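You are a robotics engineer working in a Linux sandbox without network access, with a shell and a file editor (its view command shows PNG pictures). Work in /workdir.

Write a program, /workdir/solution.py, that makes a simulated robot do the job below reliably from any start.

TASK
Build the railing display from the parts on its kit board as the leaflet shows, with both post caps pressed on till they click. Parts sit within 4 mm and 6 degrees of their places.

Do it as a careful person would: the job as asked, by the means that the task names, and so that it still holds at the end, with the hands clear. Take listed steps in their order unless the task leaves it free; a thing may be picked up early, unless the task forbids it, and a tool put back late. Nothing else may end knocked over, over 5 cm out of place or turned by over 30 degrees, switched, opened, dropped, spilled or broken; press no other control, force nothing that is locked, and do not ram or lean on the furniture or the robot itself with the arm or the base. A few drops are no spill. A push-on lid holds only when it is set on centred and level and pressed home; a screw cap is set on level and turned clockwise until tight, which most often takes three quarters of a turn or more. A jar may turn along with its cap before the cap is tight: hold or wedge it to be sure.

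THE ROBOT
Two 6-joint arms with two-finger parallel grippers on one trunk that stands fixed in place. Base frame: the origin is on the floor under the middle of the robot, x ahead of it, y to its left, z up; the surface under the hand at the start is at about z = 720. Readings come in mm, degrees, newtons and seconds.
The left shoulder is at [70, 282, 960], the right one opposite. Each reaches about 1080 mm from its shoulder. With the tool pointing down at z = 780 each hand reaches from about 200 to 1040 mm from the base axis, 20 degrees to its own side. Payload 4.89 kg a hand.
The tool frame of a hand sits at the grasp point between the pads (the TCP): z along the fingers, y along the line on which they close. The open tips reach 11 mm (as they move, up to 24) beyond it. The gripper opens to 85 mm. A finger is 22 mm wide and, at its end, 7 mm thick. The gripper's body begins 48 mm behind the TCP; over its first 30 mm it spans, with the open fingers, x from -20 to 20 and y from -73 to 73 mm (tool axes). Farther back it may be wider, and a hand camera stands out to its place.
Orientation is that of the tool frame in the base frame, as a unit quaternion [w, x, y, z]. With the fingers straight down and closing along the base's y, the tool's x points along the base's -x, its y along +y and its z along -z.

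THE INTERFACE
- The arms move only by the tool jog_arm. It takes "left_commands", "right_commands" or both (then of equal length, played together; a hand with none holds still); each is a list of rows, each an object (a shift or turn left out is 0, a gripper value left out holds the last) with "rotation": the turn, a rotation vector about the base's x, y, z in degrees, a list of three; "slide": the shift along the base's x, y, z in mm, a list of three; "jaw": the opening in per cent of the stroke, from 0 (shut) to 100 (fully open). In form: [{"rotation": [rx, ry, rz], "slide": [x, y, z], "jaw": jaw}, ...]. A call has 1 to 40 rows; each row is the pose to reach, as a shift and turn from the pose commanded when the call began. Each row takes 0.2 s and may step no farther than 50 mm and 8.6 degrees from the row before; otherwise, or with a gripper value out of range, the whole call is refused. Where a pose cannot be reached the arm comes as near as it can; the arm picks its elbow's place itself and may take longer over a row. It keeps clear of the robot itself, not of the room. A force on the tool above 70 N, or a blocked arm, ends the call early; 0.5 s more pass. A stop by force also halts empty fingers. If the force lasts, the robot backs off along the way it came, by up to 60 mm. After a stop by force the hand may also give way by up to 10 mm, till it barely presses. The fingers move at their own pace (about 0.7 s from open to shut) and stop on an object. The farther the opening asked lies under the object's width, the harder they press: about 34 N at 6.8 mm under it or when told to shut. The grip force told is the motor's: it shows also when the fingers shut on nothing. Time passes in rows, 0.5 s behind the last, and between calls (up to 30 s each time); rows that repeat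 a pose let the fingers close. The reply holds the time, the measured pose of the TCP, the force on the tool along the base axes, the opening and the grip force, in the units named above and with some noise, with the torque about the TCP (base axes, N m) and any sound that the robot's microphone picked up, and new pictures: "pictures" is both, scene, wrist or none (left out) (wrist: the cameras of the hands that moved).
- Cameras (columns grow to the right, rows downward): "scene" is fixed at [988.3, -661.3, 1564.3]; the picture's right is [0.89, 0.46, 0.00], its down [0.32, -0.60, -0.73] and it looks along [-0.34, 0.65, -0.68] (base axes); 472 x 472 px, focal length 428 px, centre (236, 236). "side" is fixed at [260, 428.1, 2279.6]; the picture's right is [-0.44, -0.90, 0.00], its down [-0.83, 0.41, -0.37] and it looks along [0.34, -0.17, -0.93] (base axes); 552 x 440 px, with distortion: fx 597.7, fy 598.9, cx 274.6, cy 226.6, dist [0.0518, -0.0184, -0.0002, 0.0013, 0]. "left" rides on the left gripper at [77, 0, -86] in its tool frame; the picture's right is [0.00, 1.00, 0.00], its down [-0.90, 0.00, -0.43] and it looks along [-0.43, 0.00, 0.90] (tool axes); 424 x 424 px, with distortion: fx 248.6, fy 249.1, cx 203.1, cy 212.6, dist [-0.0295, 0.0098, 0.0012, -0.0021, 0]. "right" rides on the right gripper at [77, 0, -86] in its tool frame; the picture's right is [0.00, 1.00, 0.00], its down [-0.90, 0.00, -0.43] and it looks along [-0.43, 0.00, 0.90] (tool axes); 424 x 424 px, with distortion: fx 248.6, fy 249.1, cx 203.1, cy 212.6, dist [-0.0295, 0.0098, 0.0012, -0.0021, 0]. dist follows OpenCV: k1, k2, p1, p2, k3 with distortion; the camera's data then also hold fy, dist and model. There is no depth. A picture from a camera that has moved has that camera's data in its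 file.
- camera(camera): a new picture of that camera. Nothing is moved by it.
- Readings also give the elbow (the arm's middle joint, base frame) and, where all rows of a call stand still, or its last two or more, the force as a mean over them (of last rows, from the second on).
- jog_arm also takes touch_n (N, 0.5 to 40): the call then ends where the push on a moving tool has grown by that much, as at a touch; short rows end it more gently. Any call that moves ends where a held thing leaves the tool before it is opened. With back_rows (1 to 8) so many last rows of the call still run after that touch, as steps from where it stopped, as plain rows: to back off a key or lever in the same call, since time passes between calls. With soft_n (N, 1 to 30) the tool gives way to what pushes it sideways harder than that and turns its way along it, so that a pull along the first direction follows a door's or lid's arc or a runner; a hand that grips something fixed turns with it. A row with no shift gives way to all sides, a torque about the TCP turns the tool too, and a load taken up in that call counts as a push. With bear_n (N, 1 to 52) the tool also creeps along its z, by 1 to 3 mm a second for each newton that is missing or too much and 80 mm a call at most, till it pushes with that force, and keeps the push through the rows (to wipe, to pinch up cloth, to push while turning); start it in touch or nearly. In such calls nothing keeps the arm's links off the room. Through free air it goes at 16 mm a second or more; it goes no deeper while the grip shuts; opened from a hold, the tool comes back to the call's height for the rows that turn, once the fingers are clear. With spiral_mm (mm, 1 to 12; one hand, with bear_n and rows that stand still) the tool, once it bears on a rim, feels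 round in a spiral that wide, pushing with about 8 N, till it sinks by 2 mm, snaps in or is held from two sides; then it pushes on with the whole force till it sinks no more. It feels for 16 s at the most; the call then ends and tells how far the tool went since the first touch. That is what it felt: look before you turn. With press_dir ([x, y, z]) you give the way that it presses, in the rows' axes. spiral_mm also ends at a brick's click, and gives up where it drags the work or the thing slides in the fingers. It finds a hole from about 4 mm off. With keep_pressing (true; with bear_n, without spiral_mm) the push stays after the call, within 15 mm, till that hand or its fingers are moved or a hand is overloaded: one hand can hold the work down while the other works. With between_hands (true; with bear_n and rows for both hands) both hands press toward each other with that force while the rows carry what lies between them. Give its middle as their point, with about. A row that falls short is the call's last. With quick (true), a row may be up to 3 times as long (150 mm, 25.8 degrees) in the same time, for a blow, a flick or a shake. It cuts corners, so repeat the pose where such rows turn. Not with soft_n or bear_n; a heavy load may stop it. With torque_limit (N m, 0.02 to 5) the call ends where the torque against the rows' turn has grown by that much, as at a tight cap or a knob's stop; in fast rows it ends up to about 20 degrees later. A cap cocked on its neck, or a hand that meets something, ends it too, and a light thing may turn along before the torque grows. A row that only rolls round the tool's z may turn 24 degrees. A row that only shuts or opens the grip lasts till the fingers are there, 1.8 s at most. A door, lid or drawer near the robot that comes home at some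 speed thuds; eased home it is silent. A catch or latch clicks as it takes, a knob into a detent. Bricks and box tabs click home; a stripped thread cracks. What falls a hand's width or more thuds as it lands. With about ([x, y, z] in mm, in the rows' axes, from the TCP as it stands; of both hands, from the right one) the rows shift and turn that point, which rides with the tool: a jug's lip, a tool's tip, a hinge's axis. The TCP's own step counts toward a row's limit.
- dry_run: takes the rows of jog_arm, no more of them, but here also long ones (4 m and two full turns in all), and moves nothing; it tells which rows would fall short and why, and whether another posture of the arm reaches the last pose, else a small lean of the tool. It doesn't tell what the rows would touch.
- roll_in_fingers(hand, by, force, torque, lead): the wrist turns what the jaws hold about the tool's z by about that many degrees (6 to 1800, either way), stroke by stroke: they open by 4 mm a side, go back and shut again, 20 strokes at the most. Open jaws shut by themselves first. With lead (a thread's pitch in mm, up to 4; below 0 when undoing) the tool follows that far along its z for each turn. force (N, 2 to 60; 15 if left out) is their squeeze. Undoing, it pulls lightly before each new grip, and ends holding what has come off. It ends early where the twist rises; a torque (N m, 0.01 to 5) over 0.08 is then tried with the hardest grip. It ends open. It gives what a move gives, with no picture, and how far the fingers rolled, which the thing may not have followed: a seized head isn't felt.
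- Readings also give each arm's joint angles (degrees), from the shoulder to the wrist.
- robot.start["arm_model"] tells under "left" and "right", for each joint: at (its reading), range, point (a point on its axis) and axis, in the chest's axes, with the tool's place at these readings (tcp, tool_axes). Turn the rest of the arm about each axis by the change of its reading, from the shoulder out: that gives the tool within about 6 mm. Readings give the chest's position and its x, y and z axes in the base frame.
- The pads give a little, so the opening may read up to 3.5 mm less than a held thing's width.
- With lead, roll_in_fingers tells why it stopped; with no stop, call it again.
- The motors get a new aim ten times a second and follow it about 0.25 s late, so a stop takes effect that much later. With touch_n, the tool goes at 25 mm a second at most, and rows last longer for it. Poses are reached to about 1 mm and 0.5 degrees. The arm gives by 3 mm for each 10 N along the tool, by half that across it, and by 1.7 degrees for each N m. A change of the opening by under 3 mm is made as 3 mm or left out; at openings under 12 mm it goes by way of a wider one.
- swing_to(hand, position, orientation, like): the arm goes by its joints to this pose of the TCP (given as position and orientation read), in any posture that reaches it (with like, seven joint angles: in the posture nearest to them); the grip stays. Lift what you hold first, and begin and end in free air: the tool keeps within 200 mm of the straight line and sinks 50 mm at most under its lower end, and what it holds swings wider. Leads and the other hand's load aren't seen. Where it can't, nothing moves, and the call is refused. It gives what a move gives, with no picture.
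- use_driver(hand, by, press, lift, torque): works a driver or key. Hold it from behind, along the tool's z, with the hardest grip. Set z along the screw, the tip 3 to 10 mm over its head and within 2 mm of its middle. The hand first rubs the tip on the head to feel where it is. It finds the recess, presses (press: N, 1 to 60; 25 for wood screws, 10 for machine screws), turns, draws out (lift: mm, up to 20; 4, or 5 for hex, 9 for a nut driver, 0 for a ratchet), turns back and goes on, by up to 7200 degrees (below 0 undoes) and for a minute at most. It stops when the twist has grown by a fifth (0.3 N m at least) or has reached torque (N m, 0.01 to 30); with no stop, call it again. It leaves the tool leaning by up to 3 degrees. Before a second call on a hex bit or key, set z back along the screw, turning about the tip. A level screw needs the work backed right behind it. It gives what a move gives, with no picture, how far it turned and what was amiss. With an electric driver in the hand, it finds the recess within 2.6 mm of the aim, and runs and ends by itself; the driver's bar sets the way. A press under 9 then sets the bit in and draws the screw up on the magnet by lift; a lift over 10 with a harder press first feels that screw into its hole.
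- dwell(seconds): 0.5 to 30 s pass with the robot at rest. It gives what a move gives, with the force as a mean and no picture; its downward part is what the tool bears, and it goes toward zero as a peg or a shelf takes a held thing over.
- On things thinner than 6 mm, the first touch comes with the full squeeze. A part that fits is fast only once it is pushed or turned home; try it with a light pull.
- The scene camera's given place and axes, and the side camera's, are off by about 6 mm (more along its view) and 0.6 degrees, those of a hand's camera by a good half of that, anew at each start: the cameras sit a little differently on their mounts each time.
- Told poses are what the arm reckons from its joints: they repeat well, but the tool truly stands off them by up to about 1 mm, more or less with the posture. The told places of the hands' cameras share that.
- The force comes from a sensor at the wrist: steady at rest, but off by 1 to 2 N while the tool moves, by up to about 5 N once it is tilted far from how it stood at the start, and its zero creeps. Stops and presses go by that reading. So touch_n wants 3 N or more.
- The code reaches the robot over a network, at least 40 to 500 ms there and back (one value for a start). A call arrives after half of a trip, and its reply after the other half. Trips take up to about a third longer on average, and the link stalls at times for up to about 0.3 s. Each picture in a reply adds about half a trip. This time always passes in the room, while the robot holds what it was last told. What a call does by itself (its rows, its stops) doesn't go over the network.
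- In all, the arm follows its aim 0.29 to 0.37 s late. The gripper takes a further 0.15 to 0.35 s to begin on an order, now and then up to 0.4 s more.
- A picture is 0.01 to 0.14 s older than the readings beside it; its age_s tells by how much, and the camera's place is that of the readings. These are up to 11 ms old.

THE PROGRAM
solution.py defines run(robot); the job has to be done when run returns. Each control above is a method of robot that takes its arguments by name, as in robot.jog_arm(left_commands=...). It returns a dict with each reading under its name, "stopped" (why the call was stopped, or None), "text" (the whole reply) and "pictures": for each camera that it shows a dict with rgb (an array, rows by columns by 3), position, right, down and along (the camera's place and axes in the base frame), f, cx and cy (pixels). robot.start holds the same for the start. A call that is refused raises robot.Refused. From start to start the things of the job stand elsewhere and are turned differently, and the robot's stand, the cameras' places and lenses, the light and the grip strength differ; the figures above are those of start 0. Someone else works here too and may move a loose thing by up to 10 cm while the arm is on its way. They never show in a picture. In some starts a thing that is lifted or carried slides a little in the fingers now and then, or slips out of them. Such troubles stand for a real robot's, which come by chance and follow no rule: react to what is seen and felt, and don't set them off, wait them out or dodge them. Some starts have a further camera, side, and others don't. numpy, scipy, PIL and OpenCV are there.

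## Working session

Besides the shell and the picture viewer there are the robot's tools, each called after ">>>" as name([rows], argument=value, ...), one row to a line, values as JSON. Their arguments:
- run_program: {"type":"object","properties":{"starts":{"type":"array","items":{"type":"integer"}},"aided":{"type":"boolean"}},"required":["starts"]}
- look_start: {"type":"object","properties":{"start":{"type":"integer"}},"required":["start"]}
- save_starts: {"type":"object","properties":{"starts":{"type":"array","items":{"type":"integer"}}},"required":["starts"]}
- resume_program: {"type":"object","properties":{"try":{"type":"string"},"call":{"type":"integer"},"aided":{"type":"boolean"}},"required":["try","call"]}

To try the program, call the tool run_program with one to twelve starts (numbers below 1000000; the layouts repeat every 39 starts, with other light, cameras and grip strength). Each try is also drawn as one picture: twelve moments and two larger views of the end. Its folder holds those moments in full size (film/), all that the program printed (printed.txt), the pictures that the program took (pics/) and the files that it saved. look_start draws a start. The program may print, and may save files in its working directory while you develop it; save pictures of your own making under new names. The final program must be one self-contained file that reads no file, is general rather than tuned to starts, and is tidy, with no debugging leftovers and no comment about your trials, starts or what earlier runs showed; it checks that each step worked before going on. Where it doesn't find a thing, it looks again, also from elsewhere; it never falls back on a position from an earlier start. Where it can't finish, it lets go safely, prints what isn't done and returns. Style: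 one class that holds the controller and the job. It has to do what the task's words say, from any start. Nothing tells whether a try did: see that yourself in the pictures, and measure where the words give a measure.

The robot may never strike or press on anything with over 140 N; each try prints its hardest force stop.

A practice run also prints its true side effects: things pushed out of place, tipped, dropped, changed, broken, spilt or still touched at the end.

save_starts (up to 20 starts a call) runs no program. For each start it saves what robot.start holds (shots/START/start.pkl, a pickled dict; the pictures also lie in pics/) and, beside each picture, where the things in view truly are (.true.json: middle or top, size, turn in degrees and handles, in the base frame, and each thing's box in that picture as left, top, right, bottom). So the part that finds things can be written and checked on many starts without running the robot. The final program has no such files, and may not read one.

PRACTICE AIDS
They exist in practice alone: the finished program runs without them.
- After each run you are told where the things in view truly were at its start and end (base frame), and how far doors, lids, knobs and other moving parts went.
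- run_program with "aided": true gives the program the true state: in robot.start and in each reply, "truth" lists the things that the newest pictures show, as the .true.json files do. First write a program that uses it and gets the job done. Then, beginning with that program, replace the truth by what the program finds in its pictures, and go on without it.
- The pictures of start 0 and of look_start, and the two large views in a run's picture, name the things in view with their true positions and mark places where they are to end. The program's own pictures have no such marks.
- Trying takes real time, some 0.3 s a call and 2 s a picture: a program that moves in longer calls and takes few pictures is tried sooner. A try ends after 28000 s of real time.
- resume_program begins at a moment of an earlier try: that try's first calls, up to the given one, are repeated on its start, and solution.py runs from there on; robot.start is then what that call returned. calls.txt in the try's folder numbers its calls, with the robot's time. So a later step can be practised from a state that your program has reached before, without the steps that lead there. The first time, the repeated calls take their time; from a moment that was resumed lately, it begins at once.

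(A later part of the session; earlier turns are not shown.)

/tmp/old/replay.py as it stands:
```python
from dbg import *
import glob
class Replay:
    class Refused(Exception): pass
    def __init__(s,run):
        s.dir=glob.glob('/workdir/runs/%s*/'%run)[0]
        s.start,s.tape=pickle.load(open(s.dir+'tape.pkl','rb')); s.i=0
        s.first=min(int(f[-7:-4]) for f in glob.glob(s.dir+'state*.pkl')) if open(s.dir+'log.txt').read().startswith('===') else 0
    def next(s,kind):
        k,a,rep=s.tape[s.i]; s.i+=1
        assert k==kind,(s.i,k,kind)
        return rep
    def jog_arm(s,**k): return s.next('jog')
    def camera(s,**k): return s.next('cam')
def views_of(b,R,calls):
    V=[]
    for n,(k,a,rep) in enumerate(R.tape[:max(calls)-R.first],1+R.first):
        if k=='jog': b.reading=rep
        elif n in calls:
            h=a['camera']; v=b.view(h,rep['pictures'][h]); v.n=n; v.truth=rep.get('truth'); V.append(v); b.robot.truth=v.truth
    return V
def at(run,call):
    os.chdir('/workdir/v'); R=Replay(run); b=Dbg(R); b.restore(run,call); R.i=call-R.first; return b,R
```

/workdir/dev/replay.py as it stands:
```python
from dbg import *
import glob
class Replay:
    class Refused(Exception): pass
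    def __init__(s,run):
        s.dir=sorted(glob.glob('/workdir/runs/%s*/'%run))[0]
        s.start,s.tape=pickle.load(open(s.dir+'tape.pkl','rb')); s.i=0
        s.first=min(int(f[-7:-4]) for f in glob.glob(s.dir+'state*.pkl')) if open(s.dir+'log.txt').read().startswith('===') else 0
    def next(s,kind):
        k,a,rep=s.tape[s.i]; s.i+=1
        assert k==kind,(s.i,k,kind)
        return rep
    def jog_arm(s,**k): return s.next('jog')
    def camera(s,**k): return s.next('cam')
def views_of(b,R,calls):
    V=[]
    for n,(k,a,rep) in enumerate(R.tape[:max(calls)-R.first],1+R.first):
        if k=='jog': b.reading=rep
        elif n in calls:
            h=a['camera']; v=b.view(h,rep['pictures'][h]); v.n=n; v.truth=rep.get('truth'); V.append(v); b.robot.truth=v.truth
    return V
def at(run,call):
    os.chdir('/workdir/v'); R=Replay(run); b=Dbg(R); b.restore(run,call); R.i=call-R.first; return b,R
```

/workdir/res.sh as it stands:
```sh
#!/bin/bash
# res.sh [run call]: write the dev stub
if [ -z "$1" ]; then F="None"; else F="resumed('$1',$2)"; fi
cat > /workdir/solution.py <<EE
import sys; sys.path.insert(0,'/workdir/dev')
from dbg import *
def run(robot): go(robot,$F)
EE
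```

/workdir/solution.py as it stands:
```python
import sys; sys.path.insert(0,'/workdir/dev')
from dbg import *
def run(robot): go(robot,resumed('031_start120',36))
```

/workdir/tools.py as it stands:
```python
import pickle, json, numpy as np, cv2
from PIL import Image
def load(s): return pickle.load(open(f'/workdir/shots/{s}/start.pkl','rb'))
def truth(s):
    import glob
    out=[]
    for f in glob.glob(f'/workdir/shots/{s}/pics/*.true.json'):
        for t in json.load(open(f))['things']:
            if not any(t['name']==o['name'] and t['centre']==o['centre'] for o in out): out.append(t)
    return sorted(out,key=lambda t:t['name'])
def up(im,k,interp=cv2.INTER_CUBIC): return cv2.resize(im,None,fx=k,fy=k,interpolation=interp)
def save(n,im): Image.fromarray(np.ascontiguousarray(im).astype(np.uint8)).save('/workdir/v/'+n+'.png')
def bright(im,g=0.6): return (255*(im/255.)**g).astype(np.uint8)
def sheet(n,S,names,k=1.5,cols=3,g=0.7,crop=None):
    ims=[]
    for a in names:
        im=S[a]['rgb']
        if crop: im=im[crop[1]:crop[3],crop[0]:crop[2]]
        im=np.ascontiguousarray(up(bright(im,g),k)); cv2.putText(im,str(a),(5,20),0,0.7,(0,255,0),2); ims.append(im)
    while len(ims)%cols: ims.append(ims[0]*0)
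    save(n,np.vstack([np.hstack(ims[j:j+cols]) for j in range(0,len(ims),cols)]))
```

>>> resume_program(try="031_start120", call=36)

```text
start 120: the program ran to its end; ended at 1273 s after 552 calls; force stops 0; side effects: none; picture: runs/032_start120/film.png
truly, at the start (base frame, mm): white trim collar middle [819.0, 522.0, 740.0], turned -118.0 degrees; bracketed post sleeve middle [896.0, -134.0, 841.0], turned 123.0 degrees; white trim collar middle [799.0, 654.0, 740.0], turned -137.0 degrees; bracketed post sleeve middle [903.0, -308.0, 841.0], turned -14.0 degrees; white rail support middle [947.0, 695.0, 742.0], turned 79.0 degrees; white bottom rail middle [713.0, 503.0, 746.0], turned -90.0 degrees; silver guide rail middle [728.0, 181.0, 742.0], turned 75.0 degrees; black baluster middle [808.0, -93.0, 804.0], turned -90.0 degrees; black baluster middle [808.0, -140.0, 804.0], turned -90.0 degrees; black baluster middle [808.0, -187.0, 804.0], turned -90.0 degrees; black baluster middle [808.0, -234.0, 804.0], turned -90.0 degrees; black baluster middle [808.0, -281.0, 804.0], turned -90.0 degrees; cedar hand rail middle [721.0, -182.0, 744.0], turned 104.0 degrees; black post cap middle [991.0, 293.0, 744.0], turned -94.0 degrees; black post cap middle [918.0, 568.0, 748.0], turned -85.0 degrees; vice jaw middle [582.0, -580.0, 950.0], slid to -0.0 (shut 0.0, open 80.0)
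truly, at the end (base frame, mm): white trim collar middle [863.0, 353.0, 768.0], turned -90.0 degrees; bracketed post sleeve middle [864.0, 344.0, 869.0], turned -90.0 degrees; white trim collar middle [863.0, 12.0, 768.0], turned 90.0 degrees; bracketed post sleeve middle [863.0, 21.0, 869.0], turned 91.0 degrees; white rail support middle [864.0, 183.0, 781.0], turned 55.0 degrees; white bottom rail middle [863.0, 183.0, 819.0], turned -90.0 degrees; silver guide rail middle [864.0, 184.0, 945.0], turned 90.0 degrees; black baluster middle [864.0, 277.0, 882.0], turned -75.0 degrees; black baluster middle [864.0, 231.0, 882.0], turned -60.0 degrees; black baluster middle [864.0, 184.0, 882.0], turned -46.0 degrees; black baluster middle [863.0, 136.0, 882.0], turned -45.0 degrees; black baluster middle [864.0, 90.0, 882.0], turned -60.0 degrees; cedar hand rail middle [864.0, 182.0, 957.0], turned 90.0 degrees; black post cap middle [864.0, 353.0, 986.0], turned -180.0 degrees; black post cap middle [863.0, 12.0, 986.0], turned -89.0 degrees; vice jaw middle [582.0, -580.0, 950.0], slid to -0.0 (shut 0.0, open 80.0)
truly, parts that move: vice jaw slides from 0 (shut) to 80 (open) mm: -0 at the start, -0 to -0 on the way, -0 at the end
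collar: the cap had to be slid out from where it lay; trying again
sleeve: the sleeve slipped out of the fingers; trying again
bottom rail: the bottom rail slipped out of the fingers; trying again
cap: the cap slipped out of the fingers; trying again
The railing display is built and both caps have clicked.
```

```bash
cd /workdir && ./res.sh 031_start119 141
```

```text
(no output)
```

>>> resume_program(try="031_start119", call=141)

```text
start 119: the program ran to its end; ended at 1288 s after 403 calls; force stops 0; side effects: none; picture: runs/033_start119/film.png
truly, at the start (base frame, mm): white trim collar middle [758.0, 483.0, 740.0], turned -94.0 degrees; bracketed post sleeve middle [842.0, -160.0, 841.0], turned 98.0 degrees; white trim collar middle [744.0, 691.0, 738.0], turned 89.0 degrees; bracketed post sleeve middle [1036.0, -44.0, 748.0], turned -90.0 degrees; white rail support middle [912.0, 632.0, 753.0], turned -112.0 degrees; white bottom rail middle [624.0, 566.0, 746.0], turned -93.0 degrees; silver guide rail middle [663.0, 183.0, 742.0], turned -90.0 degrees; black baluster middle [758.0, -93.0, 804.0], turned -90.0 degrees; black baluster middle [758.0, -140.0, 804.0], turned -90.0 degrees; black baluster middle [758.0, -187.0, 804.0], turned -90.0 degrees; black baluster middle [758.0, -234.0, 804.0], turned -90.0 degrees; black baluster middle [758.0, -281.0, 804.0], turned -90.0 degrees; cedar hand rail middle [668.0, -137.0, 744.0], turned -90.0 degrees; black post cap middle [857.0, 725.0, 737.0], turned 7.0 degrees; black post cap middle [846.0, 582.0, 748.0], turned -72.0 degrees; railing display base middle [813.0, 183.0, 800.0], turned -90.0 degrees
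truly, at the end (base frame, mm): white trim collar middle [813.0, 13.0, 768.0], turned 0.0 degrees; bracketed post sleeve middle [814.0, 344.0, 869.0], turned -90.0 degrees; white trim collar middle [813.0, 353.0, 768.0], turned 0.0 degrees; bracketed post sleeve middle [813.0, 22.0, 869.0], turned 89.0 degrees; white rail support middle [814.0, 183.0, 781.0], turned -134.0 degrees; white bottom rail middle [814.0, 184.0, 819.0], turned 90.0 degrees; silver guide rail middle [814.0, 183.0, 945.0], turned 90.0 degrees; black baluster middle [814.0, 278.0, 882.0], turned -104.0 degrees; black baluster middle [814.0, 231.0, 882.0], turned -44.0 degrees; black baluster middle [815.0, 183.0, 882.0], turned -60.0 degrees; black baluster middle [815.0, 137.0, 882.0], turned -75.0 degrees; black baluster middle [814.0, 90.0, 882.0], turned -75.0 degrees; cedar hand rail middle [815.0, 183.0, 957.0], turned -90.0 degrees; black post cap middle [813.0, 13.0, 986.0], turned -91.0 degrees; black post cap middle [814.0, 353.0, 986.0], turned 0.0 degrees; vice jaw middle [532.0, -580.0, 950.0], slid to -0.0 (shut 0.0, open 80.0)
truly, parts that move: vice jaw slides from 0 (shut) to 80 (open) mm: -0 at the start, -0 to -0 on the way, -0 at the end
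bottom rail: the bottom rail slipped out of the fingers; trying again
The railing display is built and both caps have clicked.
```

```bash
cd /workdir && ./res.sh && nproc && cd dev && (for g in "0 1 2 3 4 5 6" "7 8 9 10 11 12" ; do timeout 550 python sim.py $g > /tmp/sim_${g%% *}.txt 2>&1 & done; wait); cat /tmp/sim_0.txt /tmp/sim_7.txt | cut -c1-260
```

```text
2
0 [812 182] * col:l30 col:l29 sle:l60 sle:l60 sup:l29 bot:l0 gui:l0 bal:l15 bal:l15 bal:l30 bal:l30 bal:l45 han:l14 cap:l0 cap:l15  t621 cpu21 
1 [863 233] col:l30 col:l30 sle:l45 sle:r45 sup:l30 bot:l0 gui:l0 bal:l15 bal:l30 bal:l30 bal:l45 bal:l45 han:l15 cap:l0 cap:l15  t665 cpu17 
2 [813 182] * col:l15 col:l29 sle:l44 sle:r14>[-128 196 head]sle:l59>[-55 356 ly-60]sle:l15 sup:l15 bot:l0 gui:l1 bal:l14 bal:l15 bal:l30 bal:l30 bal:l45 han:l14 cap:l0 cap:l15  t708 cpu37 
3 [863 183] * cap:l11>[40 291 up]col:l30 col:l29 sle:l45 sle:r45 sup:l15 bot:l0 gui:l14 bal:l29 bal:l30 bal:l44 bal:l45 bal:l45 han:l14 cap:l0 cap:l14  t650 cpu18 
4 [862 282] * col:l34 col:l29 sle:l44 sle:l45>[-43 307 up]sle:l15 sup:l14 bot:l0 gui:l0 bal:l15 bal:l15 bal:l30 bal:l30 bal:l45 han:l14 cap:l0 cap:l15  t704 cpu25 
5 [813 232] * col:l29 col:l30 sle:l30 sle:l45 sup:l14 bot:l0 gui:l0 bal:l14 bal:l15 bal:l15 bal:l30 bal:l30 han:l14 cap:l0 cap:l15  t649 cpu21 
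6 [812 183] * col:l36 col:l29 sle:l29 sle:r30 sup:l14 bot:l0 gui:l1 bal:l14 bal:l15 bal:l30 bal:l30 bal:l44 han:l12 cap:l0 cap:l14  t643 cpu20 
7 [812 182] * col:l29 col:l30 sle:l44>[-44 436 up]sle:l0 sle:r12 sup:l28 bot:l0 gui:l0 bal:l14 bal:l15 bal:l30 bal:l30 bal:l45 han:l14 cap:l0 cap:l14  t661 cpu28 
8 [863 182] * col:l16 col:l30 sle:l60 sle:r13>[28 -363 ly89]sle:r14>[-140 115 up]sle:l30 sup:l14 bot:l0 gui:l14 bal:l30 bal:l30 bal:l45 bal:l45 bal:l45 han:l14 cap:l0 cap:l15  t707 cpu28 
9 [813 182] * col:l30 col:l29 sle:l45 sle:r29 sup:l14 bot:l0 gui:l0 bal:l14 bal:l15 bal:l30 bal:l30 bal:l45 han:l14 cap:l14 cap:l14  t632 cpu23 
10 [862 183] * col:l30 col:l30 sle:l44 sle:r29 sup:l15 bot:l0 gui:l14 bal:l30 bal:l30 bal:l45 bal:l45 bal:l45 han:l15 cap:l0 cap:l30  t640 cpu17 
11 [813 181] * col:l29 col:l29 sle:l45 sle:l60 sup:l29 bot:l0 gui:l0 bal:l15 bal:l15 bal:l30 bal:l30 bal:l45 han:l14 cap:l0 cap:l15  t634 cpu21 
12 [862 283] * col:l29 col:l29 sle:l44 sle:l44 sup:l14 bot:l0 gui:l0 bal:l14 bal:l15 bal:l30 bal:l30 bal:l45 han:l14 cap:l0 cap:l26  t654 cpu18 
```

>>> run_program(starts=[123,124,125,126,127,128,129,130,131,132,133,134])

```text
start 123: the program ran to its end; ended at 1177 s after 507 calls; force stops 0; side effects: none; picture: runs/034_start123/film.png
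truly, at the start (base frame, mm): white trim collar middle [758.0, 483.0, 740.0], turned -94.0 degrees; bracketed post sleeve middle [824.0, -102.0, 841.0], turned -54.0 degrees; white trim collar middle [849.0, 719.0, 735.0], turned -81.0 degrees; bracketed post sleeve middle [867.0, -351.0, 830.0], turned 175.0 degrees; white rail support middle [770.0, 711.0, 742.0], turned -39.0 degrees; white bottom rail middle [684.0, 505.0, 746.0], turned -90.0 degrees; silver guide rail middle [663.0, 183.0, 742.0], turned -90.0 degrees; black baluster middle [758.0, -93.0, 804.0], turned -90.0 degrees; black baluster middle [758.0, -140.0, 804.0], turned -90.0 degrees; black baluster middle [758.0, -187.0, 804.0], turned -90.0 degrees; black baluster middle [758.0, -234.0, 804.0], turned -90.0 degrees; black baluster middle [758.0, -281.0, 804.0], turned -90.0 degrees; cedar hand rail middle [620.0, -121.0, 739.0], turned -90.0 degrees; black post cap middle [868.0, 473.0, 748.0], turned -95.0 degrees; black post cap middle [834.0, 568.0, 748.0], turned 175.0 degrees; railing display base middle [813.0, 183.0, 800.0], turned -90.0 degrees
truly, at the end (base frame, mm): white trim collar middle [813.0, 353.0, 768.0], turned -90.0 degrees; bracketed post sleeve middle [813.0, 344.0, 869.0], turned -90.0 degrees; white trim collar middle [813.0, 13.0, 768.0], turned -180.0 degrees; bracketed post sleeve middle [813.0, 21.0, 869.0], turned 91.0 degrees; white rail support middle [814.0, 182.0, 781.0], turned -114.0 degrees; white bottom rail middle [813.0, 181.0, 819.0], turned -90.0 degrees; silver guide rail middle [812.0, 181.0, 945.0], turned -90.0 degrees; black baluster middle [813.0, 275.0, 882.0], turned -120.0 degrees; black baluster middle [813.0, 228.0, 882.0], turned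 -45.0 degrees; black baluster middle [813.0, 181.0, 882.0], turned -45.0 degrees; black baluster middle [812.0, 134.0, 882.0], turned -60.0 degrees; black baluster middle [812.0, 88.0, 882.0], turned -75.0 degrees; cedar hand rail middle [813.0, 182.0, 957.0], turned 90.0 degrees; black post cap middle [813.0, 12.0, 986.0], turned -89.0 degrees; black post cap middle [813.0, 352.0, 986.0], turned 91.0 degrees; vice jaw middle [532.0, -580.0, 950.0], slid to -0.0 (shut 0.0, open 80.0)
truly, parts that move: vice jaw slides from 0 (shut) to 80 (open) mm: -0 at the start, -0 to -0 on the way, -0 at the end
collar: the collar is no longer where it was; trying again
The railing display is built and both caps have clicked.

start 124: the program ran to its end; ended at 1102 s after 506 calls; force stops 0; side effects: none; picture: runs/034_start124/film.png
truly, at the start (base frame, mm): white trim collar middle [758.0, 483.0, 740.0], turned -94.0 degrees; bracketed post sleeve middle [859.0, -145.0, 841.0], turned 72.0 degrees; white trim collar middle [756.0, 633.0, 740.0], turned -3.0 degrees; bracketed post sleeve middle [885.0, -377.0, 828.0], turned 12.0 degrees; white rail support middle [909.0, 703.0, 742.0], turned -23.0 degrees; white bottom rail middle [663.0, 503.0, 746.0], turned -90.0 degrees; silver guide rail middle [644.0, 160.0, 742.0], turned -72.0 degrees; black baluster middle [758.0, -93.0, 804.0], turned -90.0 degrees; black baluster middle [758.0, -140.0, 804.0], turned -90.0 degrees; black baluster middle [758.0, -187.0, 804.0], turned -90.0 degrees; black baluster middle [758.0, -234.0, 804.0], turned -90.0 degrees; black baluster middle [758.0, -281.0, 804.0], turned -90.0 degrees; cedar hand rail middle [658.0, -216.0, 744.0], turned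 -102.0 degrees; black post cap middle [868.0, 473.0, 748.0], turned -95.0 degrees; black post cap middle [868.0, 568.0, 748.0], turned -85.0 degrees; railing display base middle [813.0, 183.0, 800.0], turned -90.0 degrees
truly, at the end (base frame, mm): white trim collar middle [813.0, 353.0, 768.0], turned 0.0 degrees; bracketed post sleeve middle [813.0, 344.0, 869.0], turned -90.0 degrees; white trim collar middle [813.0, 13.0, 768.0], turned -90.0 degrees; bracketed post sleeve middle [813.0, 21.0, 869.0], turned 90.0 degrees; white rail support middle [813.0, 183.0, 781.0], turned -83.0 degrees; white bottom rail middle [813.0, 182.0, 819.0], turned -90.0 degrees; silver guide rail middle [813.0, 182.0, 945.0], turned -90.0 degrees; black baluster middle [813.0, 276.0, 882.0], turned -60.0 degrees; black baluster middle [813.0, 229.0, 882.0], turned -90.0 degrees; black baluster middle [813.0, 181.0, 882.0], turned -44.0 degrees; black baluster middle [813.0, 135.0, 882.0], turned -78.0 degrees; black baluster middle [813.0, 89.0, 882.0], turned -48.0 degrees; cedar hand rail middle [812.0, 183.0, 957.0], turned -90.0 degrees; black post cap middle [813.0, 353.0, 986.0], turned 1.0 degrees; black post cap middle [813.0, 12.0, 986.0], turned -89.0 degrees; vice jaw middle [533.0, -580.0, 950.0], slid to -0.0 (shut 0.0, open 80.0)
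truly, parts that move: vice jaw slides from 0 (shut) to 80 (open) mm: -0 at the start, -0 to -0 on the way, -0 at the end
The railing display is built and both caps have clicked.

start 125: the program ran to its end; ended at 1247 s after 550 calls; force stops 0; side effects: none; picture: runs/034_start125/film.png
truly, at the start (base frame, mm): white trim collar middle [808.0, 483.0, 740.0], turned -94.0 degrees; bracketed post sleeve middle [926.0, -190.0, 841.0], turned -54.0 degrees; white trim collar middle [791.0, 691.0, 738.0], turned 7.0 degrees; bracketed post sleeve middle [1040.0, -342.0, 752.0], turned -83.0 degrees; white rail support middle [927.0, 674.0, 753.0], turned 100.0 degrees; white bottom rail middle [713.0, 503.0, 746.0], turned -90.0 degrees; silver guide rail middle [710.0, 107.0, 742.0], turned -105.0 degrees; black baluster middle [808.0, -93.0, 804.0], turned -90.0 degrees; black baluster middle [808.0, -140.0, 804.0], turned -90.0 degrees; black baluster middle [808.0, -187.0, 804.0], turned -90.0 degrees; black baluster middle [808.0, -234.0, 804.0], turned -90.0 degrees; black baluster middle [808.0, -281.0, 804.0], turned -90.0 degrees; cedar hand rail middle [703.0, -207.0, 744.0], turned -87.0 degrees; black post cap middle [892.0, 456.0, 748.0], turned 176.0 degrees; black post cap middle [918.0, 568.0, 748.0], turned -85.0 degrees; vice jaw middle [582.0, -580.0, 950.0], slid to -0.0 (shut 0.0, open 80.0)
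truly, at the end (base frame, mm): white trim collar middle [862.0, 13.0, 768.0], turned -90.0 degrees; bracketed post sleeve middle [864.0, 344.0, 869.0], turned -90.0 degrees; white trim collar middle [863.0, 352.0, 768.0], turned -90.0 degrees; bracketed post sleeve middle [863.0, 22.0, 869.0], turned 90.0 degrees; white rail support middle [864.0, 183.0, 781.0], turned 75.0 degrees; white bottom rail middle [864.0, 183.0, 819.0], turned 90.0 degrees; silver guide rail middle [864.0, 183.0, 945.0], turned -90.0 degrees; black baluster middle [865.0, 277.0, 882.0], turned -89.0 degrees; black baluster middle [864.0, 229.0, 882.0], turned -75.0 degrees; black baluster middle [865.0, 183.0, 882.0], turned -45.0 degrees; black baluster middle [864.0, 90.0, 882.0], turned -140.0 degrees; black baluster middle [864.0, 136.0, 882.0], turned -59.0 degrees; cedar hand rail middle [865.0, 183.0, 957.0], turned -90.0 degrees; black post cap middle [863.0, 13.0, 986.0], turned -90.0 degrees; black post cap middle [864.0, 353.0, 986.0], turned -89.0 degrees; vice jaw middle [582.0, -580.0, 950.0], slid to -0.0 (shut 0.0, open 80.0)
truly, parts that move: vice jaw slides from 0 (shut) to 80 (open) mm: -0 at the start, -0 to -0 on the way, -0 at the end
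baluster: the baluster slipped out of the fingers; trying again
The railing display is built and both caps have clicked.

start 126: the program ran to its end; ended at 899 s after 491 calls; force stops 0; side effects: none; picture: runs/034_start126/film.png
truly, at the start (base frame, mm): white trim collar middle [738.0, 460.0, 740.0], turned -180.0 degrees; bracketed post sleeve middle [897.0, -356.0, 830.0], turned 103.0 degrees; white trim collar middle [758.0, 598.0, 740.0], turned -86.0 degrees; bracketed post sleeve middle [893.0, -156.0, 841.0], turned 146.0 degrees; white rail support middle [787.0, 713.0, 742.0], turned -116.0 degrees; white bottom rail middle [635.0, 498.0, 746.0], turned 81.0 degrees; silver guide rail middle [660.0, 165.0, 742.0], turned 110.0 degrees; black baluster middle [758.0, -93.0, 804.0], turned -90.0 degrees; black baluster middle [758.0, -140.0, 804.0], turned -90.0 degrees; black baluster middle [758.0, -187.0, 804.0], turned -90.0 degrees; black baluster middle [758.0, -234.0, 804.0], turned -90.0 degrees; black baluster middle [758.0, -281.0, 804.0], turned -90.0 degrees; cedar hand rail middle [637.0, -169.0, 744.0], turned 94.0 degrees; black post cap middle [896.0, 465.0, 748.0], turned 91.0 degrees; black post cap middle [868.0, 677.0, 748.0], turned -148.0 degrees; vice jaw middle [532.0, -580.0, 950.0], slid to -0.0 (shut 0.0, open 80.0)
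truly, at the end (base frame, mm): white trim collar middle [813.0, 353.0, 768.0], turned -90.0 degrees; bracketed post sleeve middle [814.0, 21.0, 869.0], turned 90.0 degrees; white trim collar middle [813.0, 13.0, 768.0], turned 180.0 degrees; bracketed post sleeve middle [813.0, 344.0, 869.0], turned -90.0 degrees; white rail support middle [814.0, 183.0, 781.0], turned 139.0 degrees; white bottom rail middle [814.0, 182.0, 819.0], turned 90.0 degrees; silver guide rail middle [813.0, 182.0, 945.0], turned 90.0 degrees; black baluster middle [814.0, 276.0, 882.0], turned -76.0 degrees; black baluster middle [814.0, 229.0, 882.0], turned -75.0 degrees; black baluster middle [813.0, 182.0, 882.0], turned -30.0 degrees; black baluster middle [814.0, 135.0, 882.0], turned -75.0 degrees; black baluster middle [814.0, 88.0, 882.0], turned -75.0 degrees; cedar hand rail middle [813.0, 183.0, 957.0], turned 90.0 degrees; black post cap middle [813.0, 353.0, 986.0], turned 91.0 degrees; black post cap middle [813.0, 12.0, 986.0], turned 180.0 degrees; vice jaw middle [532.0, -580.0, 950.0], slid to -0.0 (shut 0.0, open 80.0)
truly, parts that move: vice jaw slides from 0 (shut) to 80 (open) mm: -0 at the start, -0 to -0 on the way, -0 at the end
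The railing display is built and both caps have clicked.

start 127: the program ran to its end; ended at 1185 s after 572 calls; force stops 0; side effects: none; picture: runs/034_start127/film.png
truly, at the start (base frame, mm): white trim collar middle [799.0, 492.0, 740.0], turned -45.0 degrees; bracketed post sleeve middle [919.0, -140.0, 841.0], turned -14.0 degrees; white trim collar middle [787.0, 628.0, 740.0], turned -51.0 degrees; bracketed post sleeve middle [1083.0, -267.0, 757.0], turned 16.0 degrees; white rail support middle [948.0, 637.0, 753.0], turned 151.0 degrees; white bottom rail middle [693.0, 481.0, 746.0], turned -95.0 degrees; silver guide rail middle [713.0, 183.0, 742.0], turned -90.0 degrees; black baluster middle [808.0, -93.0, 804.0], turned -90.0 degrees; black baluster middle [808.0, -140.0, 804.0], turned -90.0 degrees; black baluster middle [808.0, -187.0, 804.0], turned -90.0 degrees; black baluster middle [808.0, -234.0, 804.0], turned -90.0 degrees; black baluster middle [808.0, -281.0, 804.0], turned -90.0 degrees; cedar hand rail middle [722.0, -166.0, 744.0], turned -92.0 degrees; black post cap middle [873.0, 736.0, 737.0], turned 17.0 degrees; black post cap middle [925.0, 529.0, 748.0], turned -10.0 degrees; railing display base middle [863.0, 183.0, 800.0], turned -90.0 degrees
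truly, at the end (base frame, mm): white trim collar middle [863.0, 353.0, 768.0], turned -90.0 degrees; bracketed post sleeve middle [863.0, 344.0, 869.0], turned -90.0 degrees; white trim collar middle [863.0, 13.0, 768.0], turned -90.0 degrees; bracketed post sleeve middle [863.0, 22.0, 869.0], turned 91.0 degrees; white rail support middle [864.0, 183.0, 781.0], turned 131.0 degrees; white bottom rail middle [863.0, 183.0, 819.0], turned 90.0 degrees; silver guide rail middle [863.0, 181.0, 945.0], turned 90.0 degrees; black baluster middle [864.0, 277.0, 882.0], turned -106.0 degrees; black baluster middle [864.0, 229.0, 882.0], turned -91.0 degrees; black baluster middle [862.0, 89.0, 882.0], turned 107.0 degrees; black baluster middle [863.0, 183.0, 882.0], turned -61.0 degrees; black baluster middle [863.0, 136.0, 882.0], turned -61.0 degrees; cedar hand rail middle [863.0, 183.0, 957.0], turned -90.0 degrees; black post cap middle [863.0, 13.0, 986.0], turned -89.0 degrees; black post cap middle [863.0, 353.0, 986.0], turned 1.0 degrees; vice jaw middle [582.0, -580.0, 950.0], slid to -0.0 (shut 0.0, open 80.0)
truly, parts that move: vice jaw slides from 0 (shut) to 80 (open) mm: -0 at the start, -0 to -0 on the way, -0 at the end
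sleeve: it has shifted in the fingers; trying again
baluster: the baluster slipped out of the fingers; trying again
The railing display is built and both caps have clicked.

start 128: the program ran to its end; ended at 942 s after 496 calls; force stops 0; side effects: none; picture: runs/034_start128/film.png
truly, at the start (base frame, mm): white trim collar middle [758.0, 483.0, 740.0], turned -94.0 degrees; bracketed post sleeve middle [897.0, -107.0, 841.0], turned -76.0 degrees; white trim collar middle [741.0, 622.0, 740.0], turned 60.0 degrees; bracketed post sleeve middle [840.0, -295.0, 841.0], turned 69.0 degrees; white rail support middle [832.0, 713.0, 732.0], turned 174.0 degrees; white bottom rail middle [663.0, 503.0, 746.0], turned -90.0 degrees; silver guide rail middle [646.0, 200.0, 742.0], turned 92.0 degrees; black baluster middle [758.0, -93.0, 804.0], turned -90.0 degrees; black baluster middle [758.0, -140.0, 804.0], turned -90.0 degrees; black baluster middle [758.0, -187.0, 804.0], turned -90.0 degrees; black baluster middle [758.0, -234.0, 804.0], turned -90.0 degrees; black baluster middle [758.0, -281.0, 804.0], turned -90.0 degrees; cedar hand rail middle [668.0, -137.0, 744.0], turned -90.0 degrees; black post cap middle [868.0, 473.0, 748.0], turned -95.0 degrees; black post cap middle [850.0, 562.0, 748.0], turned 17.0 degrees; vice jaw middle [532.0, -580.0, 950.0], slid to -0.0 (shut 0.0, open 80.0)
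truly, at the end (base frame, mm): white trim collar middle [813.0, 353.0, 768.0], turned -90.0 degrees; bracketed post sleeve middle [813.0, 343.0, 869.0], turned -90.0 degrees; white trim collar middle [813.0, 13.0, 768.0], turned -90.0 degrees; bracketed post sleeve middle [813.0, 22.0, 869.0], turned 90.0 degrees; white rail support middle [813.0, 183.0, 781.0], turned -120.0 degrees; white bottom rail middle [813.0, 183.0, 819.0], turned 90.0 degrees; silver guide rail middle [813.0, 184.0, 945.0], turned -90.0 degrees; black baluster middle [813.0, 277.0, 882.0], turned -60.0 degrees; black baluster middle [813.0, 230.0, 882.0], turned -30.0 degrees; black baluster middle [813.0, 183.0, 882.0], turned -45.0 degrees; black baluster middle [813.0, 137.0, 882.0], turned -63.0 degrees; black baluster middle [812.0, 90.0, 882.0], turned -42.0 degrees; cedar hand rail middle [813.0, 182.0, 957.0], turned -90.0 degrees; black post cap middle [813.0, 13.0, 986.0], turned -90.0 degrees; black post cap middle [813.0, 352.0, 986.0], turned -90.0 degrees; vice jaw middle [532.0, -580.0, 950.0], slid to -0.0 (shut 0.0, open 80.0)
truly, parts that move: vice jaw slides from 0 (shut) to 80 (open) mm: -0 at the start, -0 to -0 on the way, -0 at the end
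The railing display is built and both caps have clicked.

start 129: the program ran to its end; ended at 1071 s after 499 calls; force stops 0; side effects: none; picture: runs/034_start129/film.png
truly, at the start (base frame, mm): white trim collar middle [808.0, 583.0, 740.0], turned -94.0 degrees; bracketed post sleeve middle [765.0, -256.0, 830.0], turned -92.0 degrees; white trim collar middle [808.0, 698.0, 740.0], turned -86.0 degrees; bracketed post sleeve middle [885.0, -135.0, 841.0], turned 77.0 degrees; white rail support middle [920.0, 779.0, 753.0], turned 78.0 degrees; white bottom rail middle [706.0, 625.0, 746.0], turned -94.0 degrees; silver guide rail middle [696.0, 310.0, 742.0], turned 97.0 degrees; black baluster middle [808.0, 7.0, 804.0], turned -90.0 degrees; black baluster middle [808.0, -40.0, 804.0], turned -90.0 degrees; black baluster middle [808.0, -87.0, 804.0], turned -90.0 degrees; black baluster middle [808.0, -134.0, 804.0], turned -90.0 degrees; black baluster middle [808.0, -181.0, 804.0], turned -90.0 degrees; cedar hand rail middle [718.0, -37.0, 744.0], turned -90.0 degrees; black post cap middle [907.0, 653.0, 748.0], turned 40.0 degrees; black post cap middle [793.0, 800.0, 744.0], turned 89.0 degrees; vice jaw middle [582.0, -480.0, 950.0], slid to -0.0 (shut 0.0, open 80.0)
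truly, at the end (base frame, mm): white trim collar middle [863.0, 113.0, 768.0], turned -90.0 degrees; bracketed post sleeve middle [863.0, 444.0, 869.0], turned -91.0 degrees; white trim collar middle [863.0, 453.0, 768.0], turned -90.0 degrees; bracketed post sleeve middle [863.0, 122.0, 869.0], turned 91.0 degrees; white rail support middle [864.0, 283.0, 781.0], turned 63.0 degrees; white bottom rail middle [862.0, 283.0, 819.0], turned 90.0 degrees; silver guide rail middle [863.0, 283.0, 945.0], turned -90.0 degrees; black baluster middle [862.0, 377.0, 882.0], turned -75.0 degrees; black baluster middle [862.0, 331.0, 882.0], turned -60.0 degrees; black baluster middle [862.0, 283.0, 882.0], turned -60.0 degrees; black baluster middle [862.0, 236.0, 882.0], turned -60.0 degrees; black baluster middle [863.0, 189.0, 882.0], turned -45.0 degrees; cedar hand rail middle [863.0, 283.0, 957.0], turned -90.0 degrees; black post cap middle [863.0, 453.0, 986.0], turned -90.0 degrees; black post cap middle [863.0, 113.0, 986.0], turned 1.0 degrees; vice jaw middle [582.0, -480.0, 950.0], slid to -0.0 (shut 0.0, open 80.0)
truly, parts that move: vice jaw slides from 0 (shut) to 80 (open) mm: -0 at the start, -0 to -0 on the way, -0 at the end
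cap: the cap is no longer where it was; trying again
The railing display is built and both caps have clicked.

start 130: the program ran to its end; ended at 903 s after 494 calls; force stops 0; side effects: none; picture: runs/034_start130/film.png
truly, at the start (base frame, mm): white trim collar middle [742.0, 553.0, 740.0], turned -22.0 degrees; bracketed post sleeve middle [872.0, -187.0, 841.0], turned 163.0 degrees; white trim collar middle [783.0, 652.0, 740.0], turned -91.0 degrees; bracketed post sleeve middle [854.0, -357.0, 830.0], turned 124.0 degrees; white rail support middle [829.0, 729.0, 742.0], turned -151.0 degrees; white bottom rail middle [663.0, 503.0, 746.0], turned -90.0 degrees; silver guide rail middle [619.0, 161.0, 742.0], turned -90.0 degrees; black baluster middle [758.0, -93.0, 804.0], turned -90.0 degrees; black baluster middle [758.0, -140.0, 804.0], turned -90.0 degrees; black baluster middle [758.0, -187.0, 804.0], turned -90.0 degrees; black baluster middle [758.0, -234.0, 804.0], turned -90.0 degrees; black baluster middle [758.0, -281.0, 804.0], turned -90.0 degrees; cedar hand rail middle [668.0, -137.0, 744.0], turned -90.0 degrees; black post cap middle [868.0, 473.0, 748.0], turned -95.0 degrees; black post cap middle [885.0, 596.0, 748.0], turned 64.0 degrees; railing display base middle [813.0, 183.0, 800.0], turned -90.0 degrees
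truly, at the end (base frame, mm): white trim collar middle [813.0, 13.0, 768.0], turned 90.0 degrees; bracketed post sleeve middle [814.0, 343.0, 869.0], turned -90.0 degrees; white trim collar middle [813.0, 353.0, 768.0], turned -180.0 degrees; bracketed post sleeve middle [813.0, 22.0, 869.0], turned 90.0 degrees; white rail support middle [814.0, 183.0, 781.0], turned 164.0 degrees; white bottom rail middle [814.0, 182.0, 819.0], turned 90.0 degrees; silver guide rail middle [813.0, 182.0, 945.0], turned -90.0 degrees; black baluster middle [815.0, 276.0, 882.0], turned -105.0 degrees; black baluster middle [814.0, 228.0, 882.0], turned -75.0 degrees; black baluster middle [814.0, 182.0, 882.0], turned -46.0 degrees; black baluster middle [813.0, 135.0, 882.0], turned -45.0 degrees; black baluster middle [813.0, 88.0, 882.0], turned -41.0 degrees; cedar hand rail middle [813.0, 183.0, 957.0], turned -91.0 degrees; black post cap middle [814.0, 352.0, 986.0], turned -90.0 degrees; black post cap middle [813.0, 13.0, 986.0], turned 91.0 degrees; vice jaw middle [532.0, -580.0, 950.0], slid to -0.0 (shut 0.0, open 80.0)
truly, parts that move: vice jaw slides from 0 (shut) to 80 (open) mm: -0 at the start, -0 to -0 on the way, -0 at the end
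The railing display is built and both caps have clicked.

start 131: the program ran to its end; ended at 1132 s after 533 calls; force stops 0; side effects: none; picture: runs/034_start131/film.png
truly, at the start (base frame, mm): white trim collar middle [813.0, 499.0, 740.0], turned -78.0 degrees; bracketed post sleeve middle [971.0, -169.0, 841.0], turned 28.0 degrees; white trim collar middle [843.0, 670.0, 740.0], turned 110.0 degrees; bracketed post sleeve middle [966.0, -264.0, 841.0], turned -177.0 degrees; white rail support middle [960.0, 699.0, 742.0], turned -163.0 degrees; white bottom rail middle [713.0, 503.0, 746.0], turned -90.0 degrees; silver guide rail middle [734.0, 184.0, 742.0], turned 82.0 degrees; black baluster middle [808.0, -93.0, 804.0], turned -90.0 degrees; black baluster middle [808.0, -140.0, 804.0], turned -90.0 degrees; black baluster middle [808.0, -187.0, 804.0], turned -90.0 degrees; black baluster middle [808.0, -234.0, 804.0], turned -90.0 degrees; black baluster middle [808.0, -281.0, 804.0], turned -90.0 degrees; cedar hand rail middle [718.0, -137.0, 744.0], turned -90.0 degrees; black post cap middle [926.0, 460.0, 748.0], turned -167.0 degrees; black post cap middle [918.0, 568.0, 748.0], turned -85.0 degrees
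truly, at the end (base frame, mm): white trim collar middle [863.0, 13.0, 768.0], turned -90.0 degrees; bracketed post sleeve middle [864.0, 22.0, 869.0], turned 90.0 degrees; white trim collar middle [863.0, 352.0, 768.0], turned 90.0 degrees; bracketed post sleeve middle [863.0, 343.0, 869.0], turned -90.0 degrees; white rail support middle [864.0, 183.0, 781.0], turned 130.0 degrees; white bottom rail middle [863.0, 182.0, 819.0], turned -90.0 degrees; silver guide rail middle [864.0, 182.0, 945.0], turned -90.0 degrees; black baluster middle [863.0, 276.0, 882.0], turned -75.0 degrees; black baluster middle [863.0, 229.0, 882.0], turned -59.0 degrees; black baluster middle [863.0, 182.0, 882.0], turned -45.0 degrees; black baluster middle [864.0, 135.0, 882.0], turned -44.0 degrees; black baluster middle [864.0, 88.0, 882.0], turned -60.0 degrees; cedar hand rail middle [864.0, 182.0, 957.0], turned -90.0 degrees; black post cap middle [864.0, 13.0, 986.0], turned -90.0 degrees; black post cap middle [863.0, 352.0, 986.0], turned 90.0 degrees; vice jaw middle [582.0, -580.0, 950.0], slid to -0.0 (shut 0.0, open 80.0)
truly, parts that move: vice jaw slides from 0 (shut) to 80 (open) mm: -0 at the start, -0 to -0 on the way, -0 at the end
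bottom rail: the bottom rail slipped out of the fingers; trying again
The railing display is built and both caps have clicked.

start 132: the program ran to its end; ended at 1093 s after 525 calls; force stops 0; side effects: none; picture: runs/034_start132/film.png
truly, at the start (base frame, mm): white trim collar middle [808.0, 483.0, 740.0], turned -94.0 degrees; bracketed post sleeve middle [956.0, -143.0, 841.0], turned -109.0 degrees; white trim collar middle [830.0, 700.0, 737.0], turned -85.0 degrees; bracketed post sleeve middle [866.0, -223.0, 841.0], turned -94.0 degrees; white rail support middle [949.0, 717.0, 742.0], turned -52.0 degrees; white bottom rail middle [731.0, 548.0, 746.0], turned -89.0 degrees; silver guide rail middle [686.0, 226.0, 742.0], turned -85.0 degrees; black baluster middle [808.0, -93.0, 804.0], turned -90.0 degrees; black baluster middle [808.0, -140.0, 804.0], turned -90.0 degrees; black baluster middle [808.0, -187.0, 804.0], turned -90.0 degrees; black baluster middle [808.0, -234.0, 804.0], turned -90.0 degrees; black baluster middle [808.0, -281.0, 804.0], turned -90.0 degrees; cedar hand rail middle [714.0, -200.0, 744.0], turned -109.0 degrees; black post cap middle [918.0, 473.0, 748.0], turned -95.0 degrees; black post cap middle [873.0, 587.0, 748.0], turned 140.0 degrees; railing display base middle [863.0, 183.0, 800.0], turned -90.0 degrees
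truly, at the end (base frame, mm): white trim collar middle [863.0, 13.0, 768.0], turned -90.0 degrees; bracketed post sleeve middle [863.0, 21.0, 869.0], turned 90.0 degrees; white trim collar middle [862.0, 354.0, 768.0], turned -180.0 degrees; bracketed post sleeve middle [863.0, 344.0, 869.0], turned -90.0 degrees; white rail support middle [864.0, 182.0, 781.0], turned -112.0 degrees; white bottom rail middle [863.0, 182.0, 819.0], turned -90.0 degrees; silver guide rail middle [863.0, 182.0, 945.0], turned 90.0 degrees; black baluster middle [864.0, 277.0, 882.0], turned -75.0 degrees; black baluster middle [863.0, 230.0, 882.0], turned -46.0 degrees; black baluster middle [863.0, 182.0, 882.0], turned -45.0 degrees; black baluster middle [863.0, 135.0, 882.0], turned -46.0 degrees; black baluster middle [862.0, 89.0, 882.0], turned -59.0 degrees; cedar hand rail middle [862.0, 182.0, 957.0], turned -90.0 degrees; black post cap middle [863.0, 12.0, 986.0], turned -89.0 degrees; black post cap middle [863.0, 353.0, 986.0], turned 91.0 degrees; vice jaw middle [582.0, -580.0, 950.0], slid to -0.0 (shut 0.0, open 80.0)
truly, parts that move: vice jaw slides from 0 (shut) to 80 (open) mm: -0 at the start, -0 to -0 on the way, -0 at the end
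The railing display is built and both caps have clicked.

start 133: the program ran to its end; ended at 983 s after 494 calls; force stops 0; side effects: none; picture: runs/034_start133/film.png
truly, at the start (base frame, mm): white trim collar middle [758.0, 483.0, 740.0], turned -94.0 degrees; bracketed post sleeve middle [832.0, -97.0, 841.0], turned 88.0 degrees; white trim collar middle [758.0, 598.0, 740.0], turned -86.0 degrees; bracketed post sleeve middle [841.0, -248.0, 841.0], turned 73.0 degrees; white rail support middle [712.0, 391.0, 753.0], turned 88.0 degrees; white bottom rail middle [652.0, 588.0, 746.0], turned -106.0 degrees; silver guide rail middle [690.0, -31.0, 742.0], turned -86.0 degrees; black baluster middle [758.0, -93.0, 804.0], turned -90.0 degrees; black baluster middle [758.0, -140.0, 804.0], turned -90.0 degrees; black baluster middle [758.0, -187.0, 804.0], turned -90.0 degrees; black baluster middle [758.0, -234.0, 804.0], turned -90.0 degrees; black baluster middle [758.0, -281.0, 804.0], turned -90.0 degrees; cedar hand rail middle [623.0, -169.0, 739.0], turned 91.0 degrees; black post cap middle [763.0, 696.0, 745.0], turned -150.0 degrees; black post cap middle [884.0, 517.0, 748.0], turned -118.0 degrees; vice jaw middle [532.0, -580.0, 950.0], slid to -0.0 (shut 0.0, open 80.0)
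truly, at the end (base frame, mm): white trim collar middle [813.0, 352.0, 768.0], turned 0.0 degrees; bracketed post sleeve middle [813.0, 343.0, 869.0], turned -90.0 degrees; white trim collar middle [813.0, 13.0, 768.0], turned -90.0 degrees; bracketed post sleeve middle [813.0, 22.0, 869.0], turned 90.0 degrees; white rail support middle [814.0, 182.0, 781.0], turned 103.0 degrees; white bottom rail middle [812.0, 182.0, 819.0], turned -90.0 degrees; silver guide rail middle [812.0, 182.0, 945.0], turned 90.0 degrees; black baluster middle [812.0, 276.0, 882.0], turned -45.0 degrees; black baluster middle [812.0, 228.0, 882.0], turned -75.0 degrees; black baluster middle [812.0, 181.0, 882.0], turned -45.0 degrees; black baluster middle [813.0, 134.0, 882.0], turned -75.0 degrees; black baluster middle [812.0, 88.0, 882.0], turned -45.0 degrees; cedar hand rail middle [812.0, 182.0, 957.0], turned 90.0 degrees; black post cap middle [813.0, 13.0, 986.0], turned 90.0 degrees; black post cap middle [813.0, 352.0, 986.0], turned 90.0 degrees; vice jaw middle [532.0, -580.0, 950.0], slid to -0.0 (shut 0.0, open 80.0)
truly, parts that move: vice jaw slides from 0 (shut) to 80 (open) mm: -0 at the start, -0 to -0 on the way, -0 at the end
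The railing display is built and both caps have clicked.

start 134: the program ran to its end; ended at 1273 s after 516 calls; force stops 0; side effects: none; picture: runs/034_start134/film.png
truly, at the start (base frame, mm): white trim collar middle [757.0, 575.0, 740.0], turned -162.0 degrees; bracketed post sleeve middle [853.0, -91.0, 841.0], turned -25.0 degrees; white trim collar middle [804.0, 674.0, 740.0], turned 176.0 degrees; bracketed post sleeve middle [825.0, -231.0, 841.0], turned -21.0 degrees; white rail support middle [847.0, 743.0, 742.0], turned -108.0 degrees; white bottom rail middle [663.0, 503.0, 746.0], turned -90.0 degrees; silver guide rail middle [661.0, 196.0, 742.0], turned 83.0 degrees; black baluster middle [758.0, -93.0, 804.0], turned -90.0 degrees; black baluster middle [758.0, -140.0, 804.0], turned -90.0 degrees; black baluster middle [758.0, -187.0, 804.0], turned -90.0 degrees; black baluster middle [758.0, -234.0, 804.0], turned -90.0 degrees; black baluster middle [758.0, -281.0, 804.0], turned -90.0 degrees; cedar hand rail middle [633.0, -202.0, 744.0], turned -88.0 degrees; black post cap middle [827.0, 460.0, 748.0], turned -64.0 degrees; black post cap middle [868.0, 568.0, 748.0], turned -85.0 degrees; railing display base middle [813.0, 183.0, 800.0], turned -90.0 degrees
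truly, at the end (base frame, mm): white trim collar middle [814.0, 13.0, 768.0], turned 0.0 degrees; bracketed post sleeve middle [813.0, 344.0, 869.0], turned -90.0 degrees; white trim collar middle [812.0, 353.0, 768.0], turned 90.0 degrees; bracketed post sleeve middle [813.0, 21.0, 869.0], turned 90.0 degrees; white rail support middle [813.0, 182.0, 781.0], turned -154.0 degrees; white bottom rail middle [813.0, 182.0, 819.0], turned -90.0 degrees; silver guide rail middle [813.0, 182.0, 945.0], turned -90.0 degrees; black baluster middle [812.0, 276.0, 882.0], turned -90.0 degrees; black baluster middle [812.0, 229.0, 882.0], turned -45.0 degrees; black baluster middle [813.0, 183.0, 882.0], turned -45.0 degrees; black baluster middle [813.0, 135.0, 882.0], turned -75.0 degrees; black baluster middle [813.0, 88.0, 882.0], turned -45.0 degrees; cedar hand rail middle [813.0, 183.0, 957.0], turned 90.0 degrees; black post cap middle [813.0, 12.0, 986.0], turned 0.0 degrees; black post cap middle [813.0, 353.0, 986.0], turned -90.0 degrees; vice jaw middle [532.0, -580.0, 950.0], slid to -0.0 (shut 0.0, open 80.0)
truly, parts that move: vice jaw slides from 0 (shut) to 80 (open) mm: -0 at the start, -0 to -0 on the way, -0 at the end
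baluster: the baluster slipped out of the fingers; trying again
The railing display is built and both caps have clicked.
```

```bash
cd /workdir && ls v | grep -i -E "leaf|lf" ; ls runs/034_start134 | head -8; ls runs/034_start134/pics | head -20; cat build.py
```

```text
leaf.png
calls.txt
film
film.png
log.txt
o028_search.jpg
o037_collar.jpg
o042_collar.jpg
o048_collar.jpg
000_left.json
000_left.png
000_right.json
000_right.png
000_scene.json
000_scene.png
000_side.json
000_side.png
005_left.json
005_left.png
008_left.json
008_left.png
010_left.json
010_left.png
013_left.json
013_left.png
016_left.json
016_left.png
019_left.json
019_left.png
import glob,sys
out=''
for f in sorted(glob.glob('/workdir/src/?_*.py')):
    t=''.join(l for l in open(f) if not l.rstrip().endswith('# BUILD')).strip('\n')
    out+=t+'\n\n\n'
open(sys.argv[1] if len(sys.argv)>1 else '/workdir/solution.py','w').write(out.rstrip('\n')+'\n')
```

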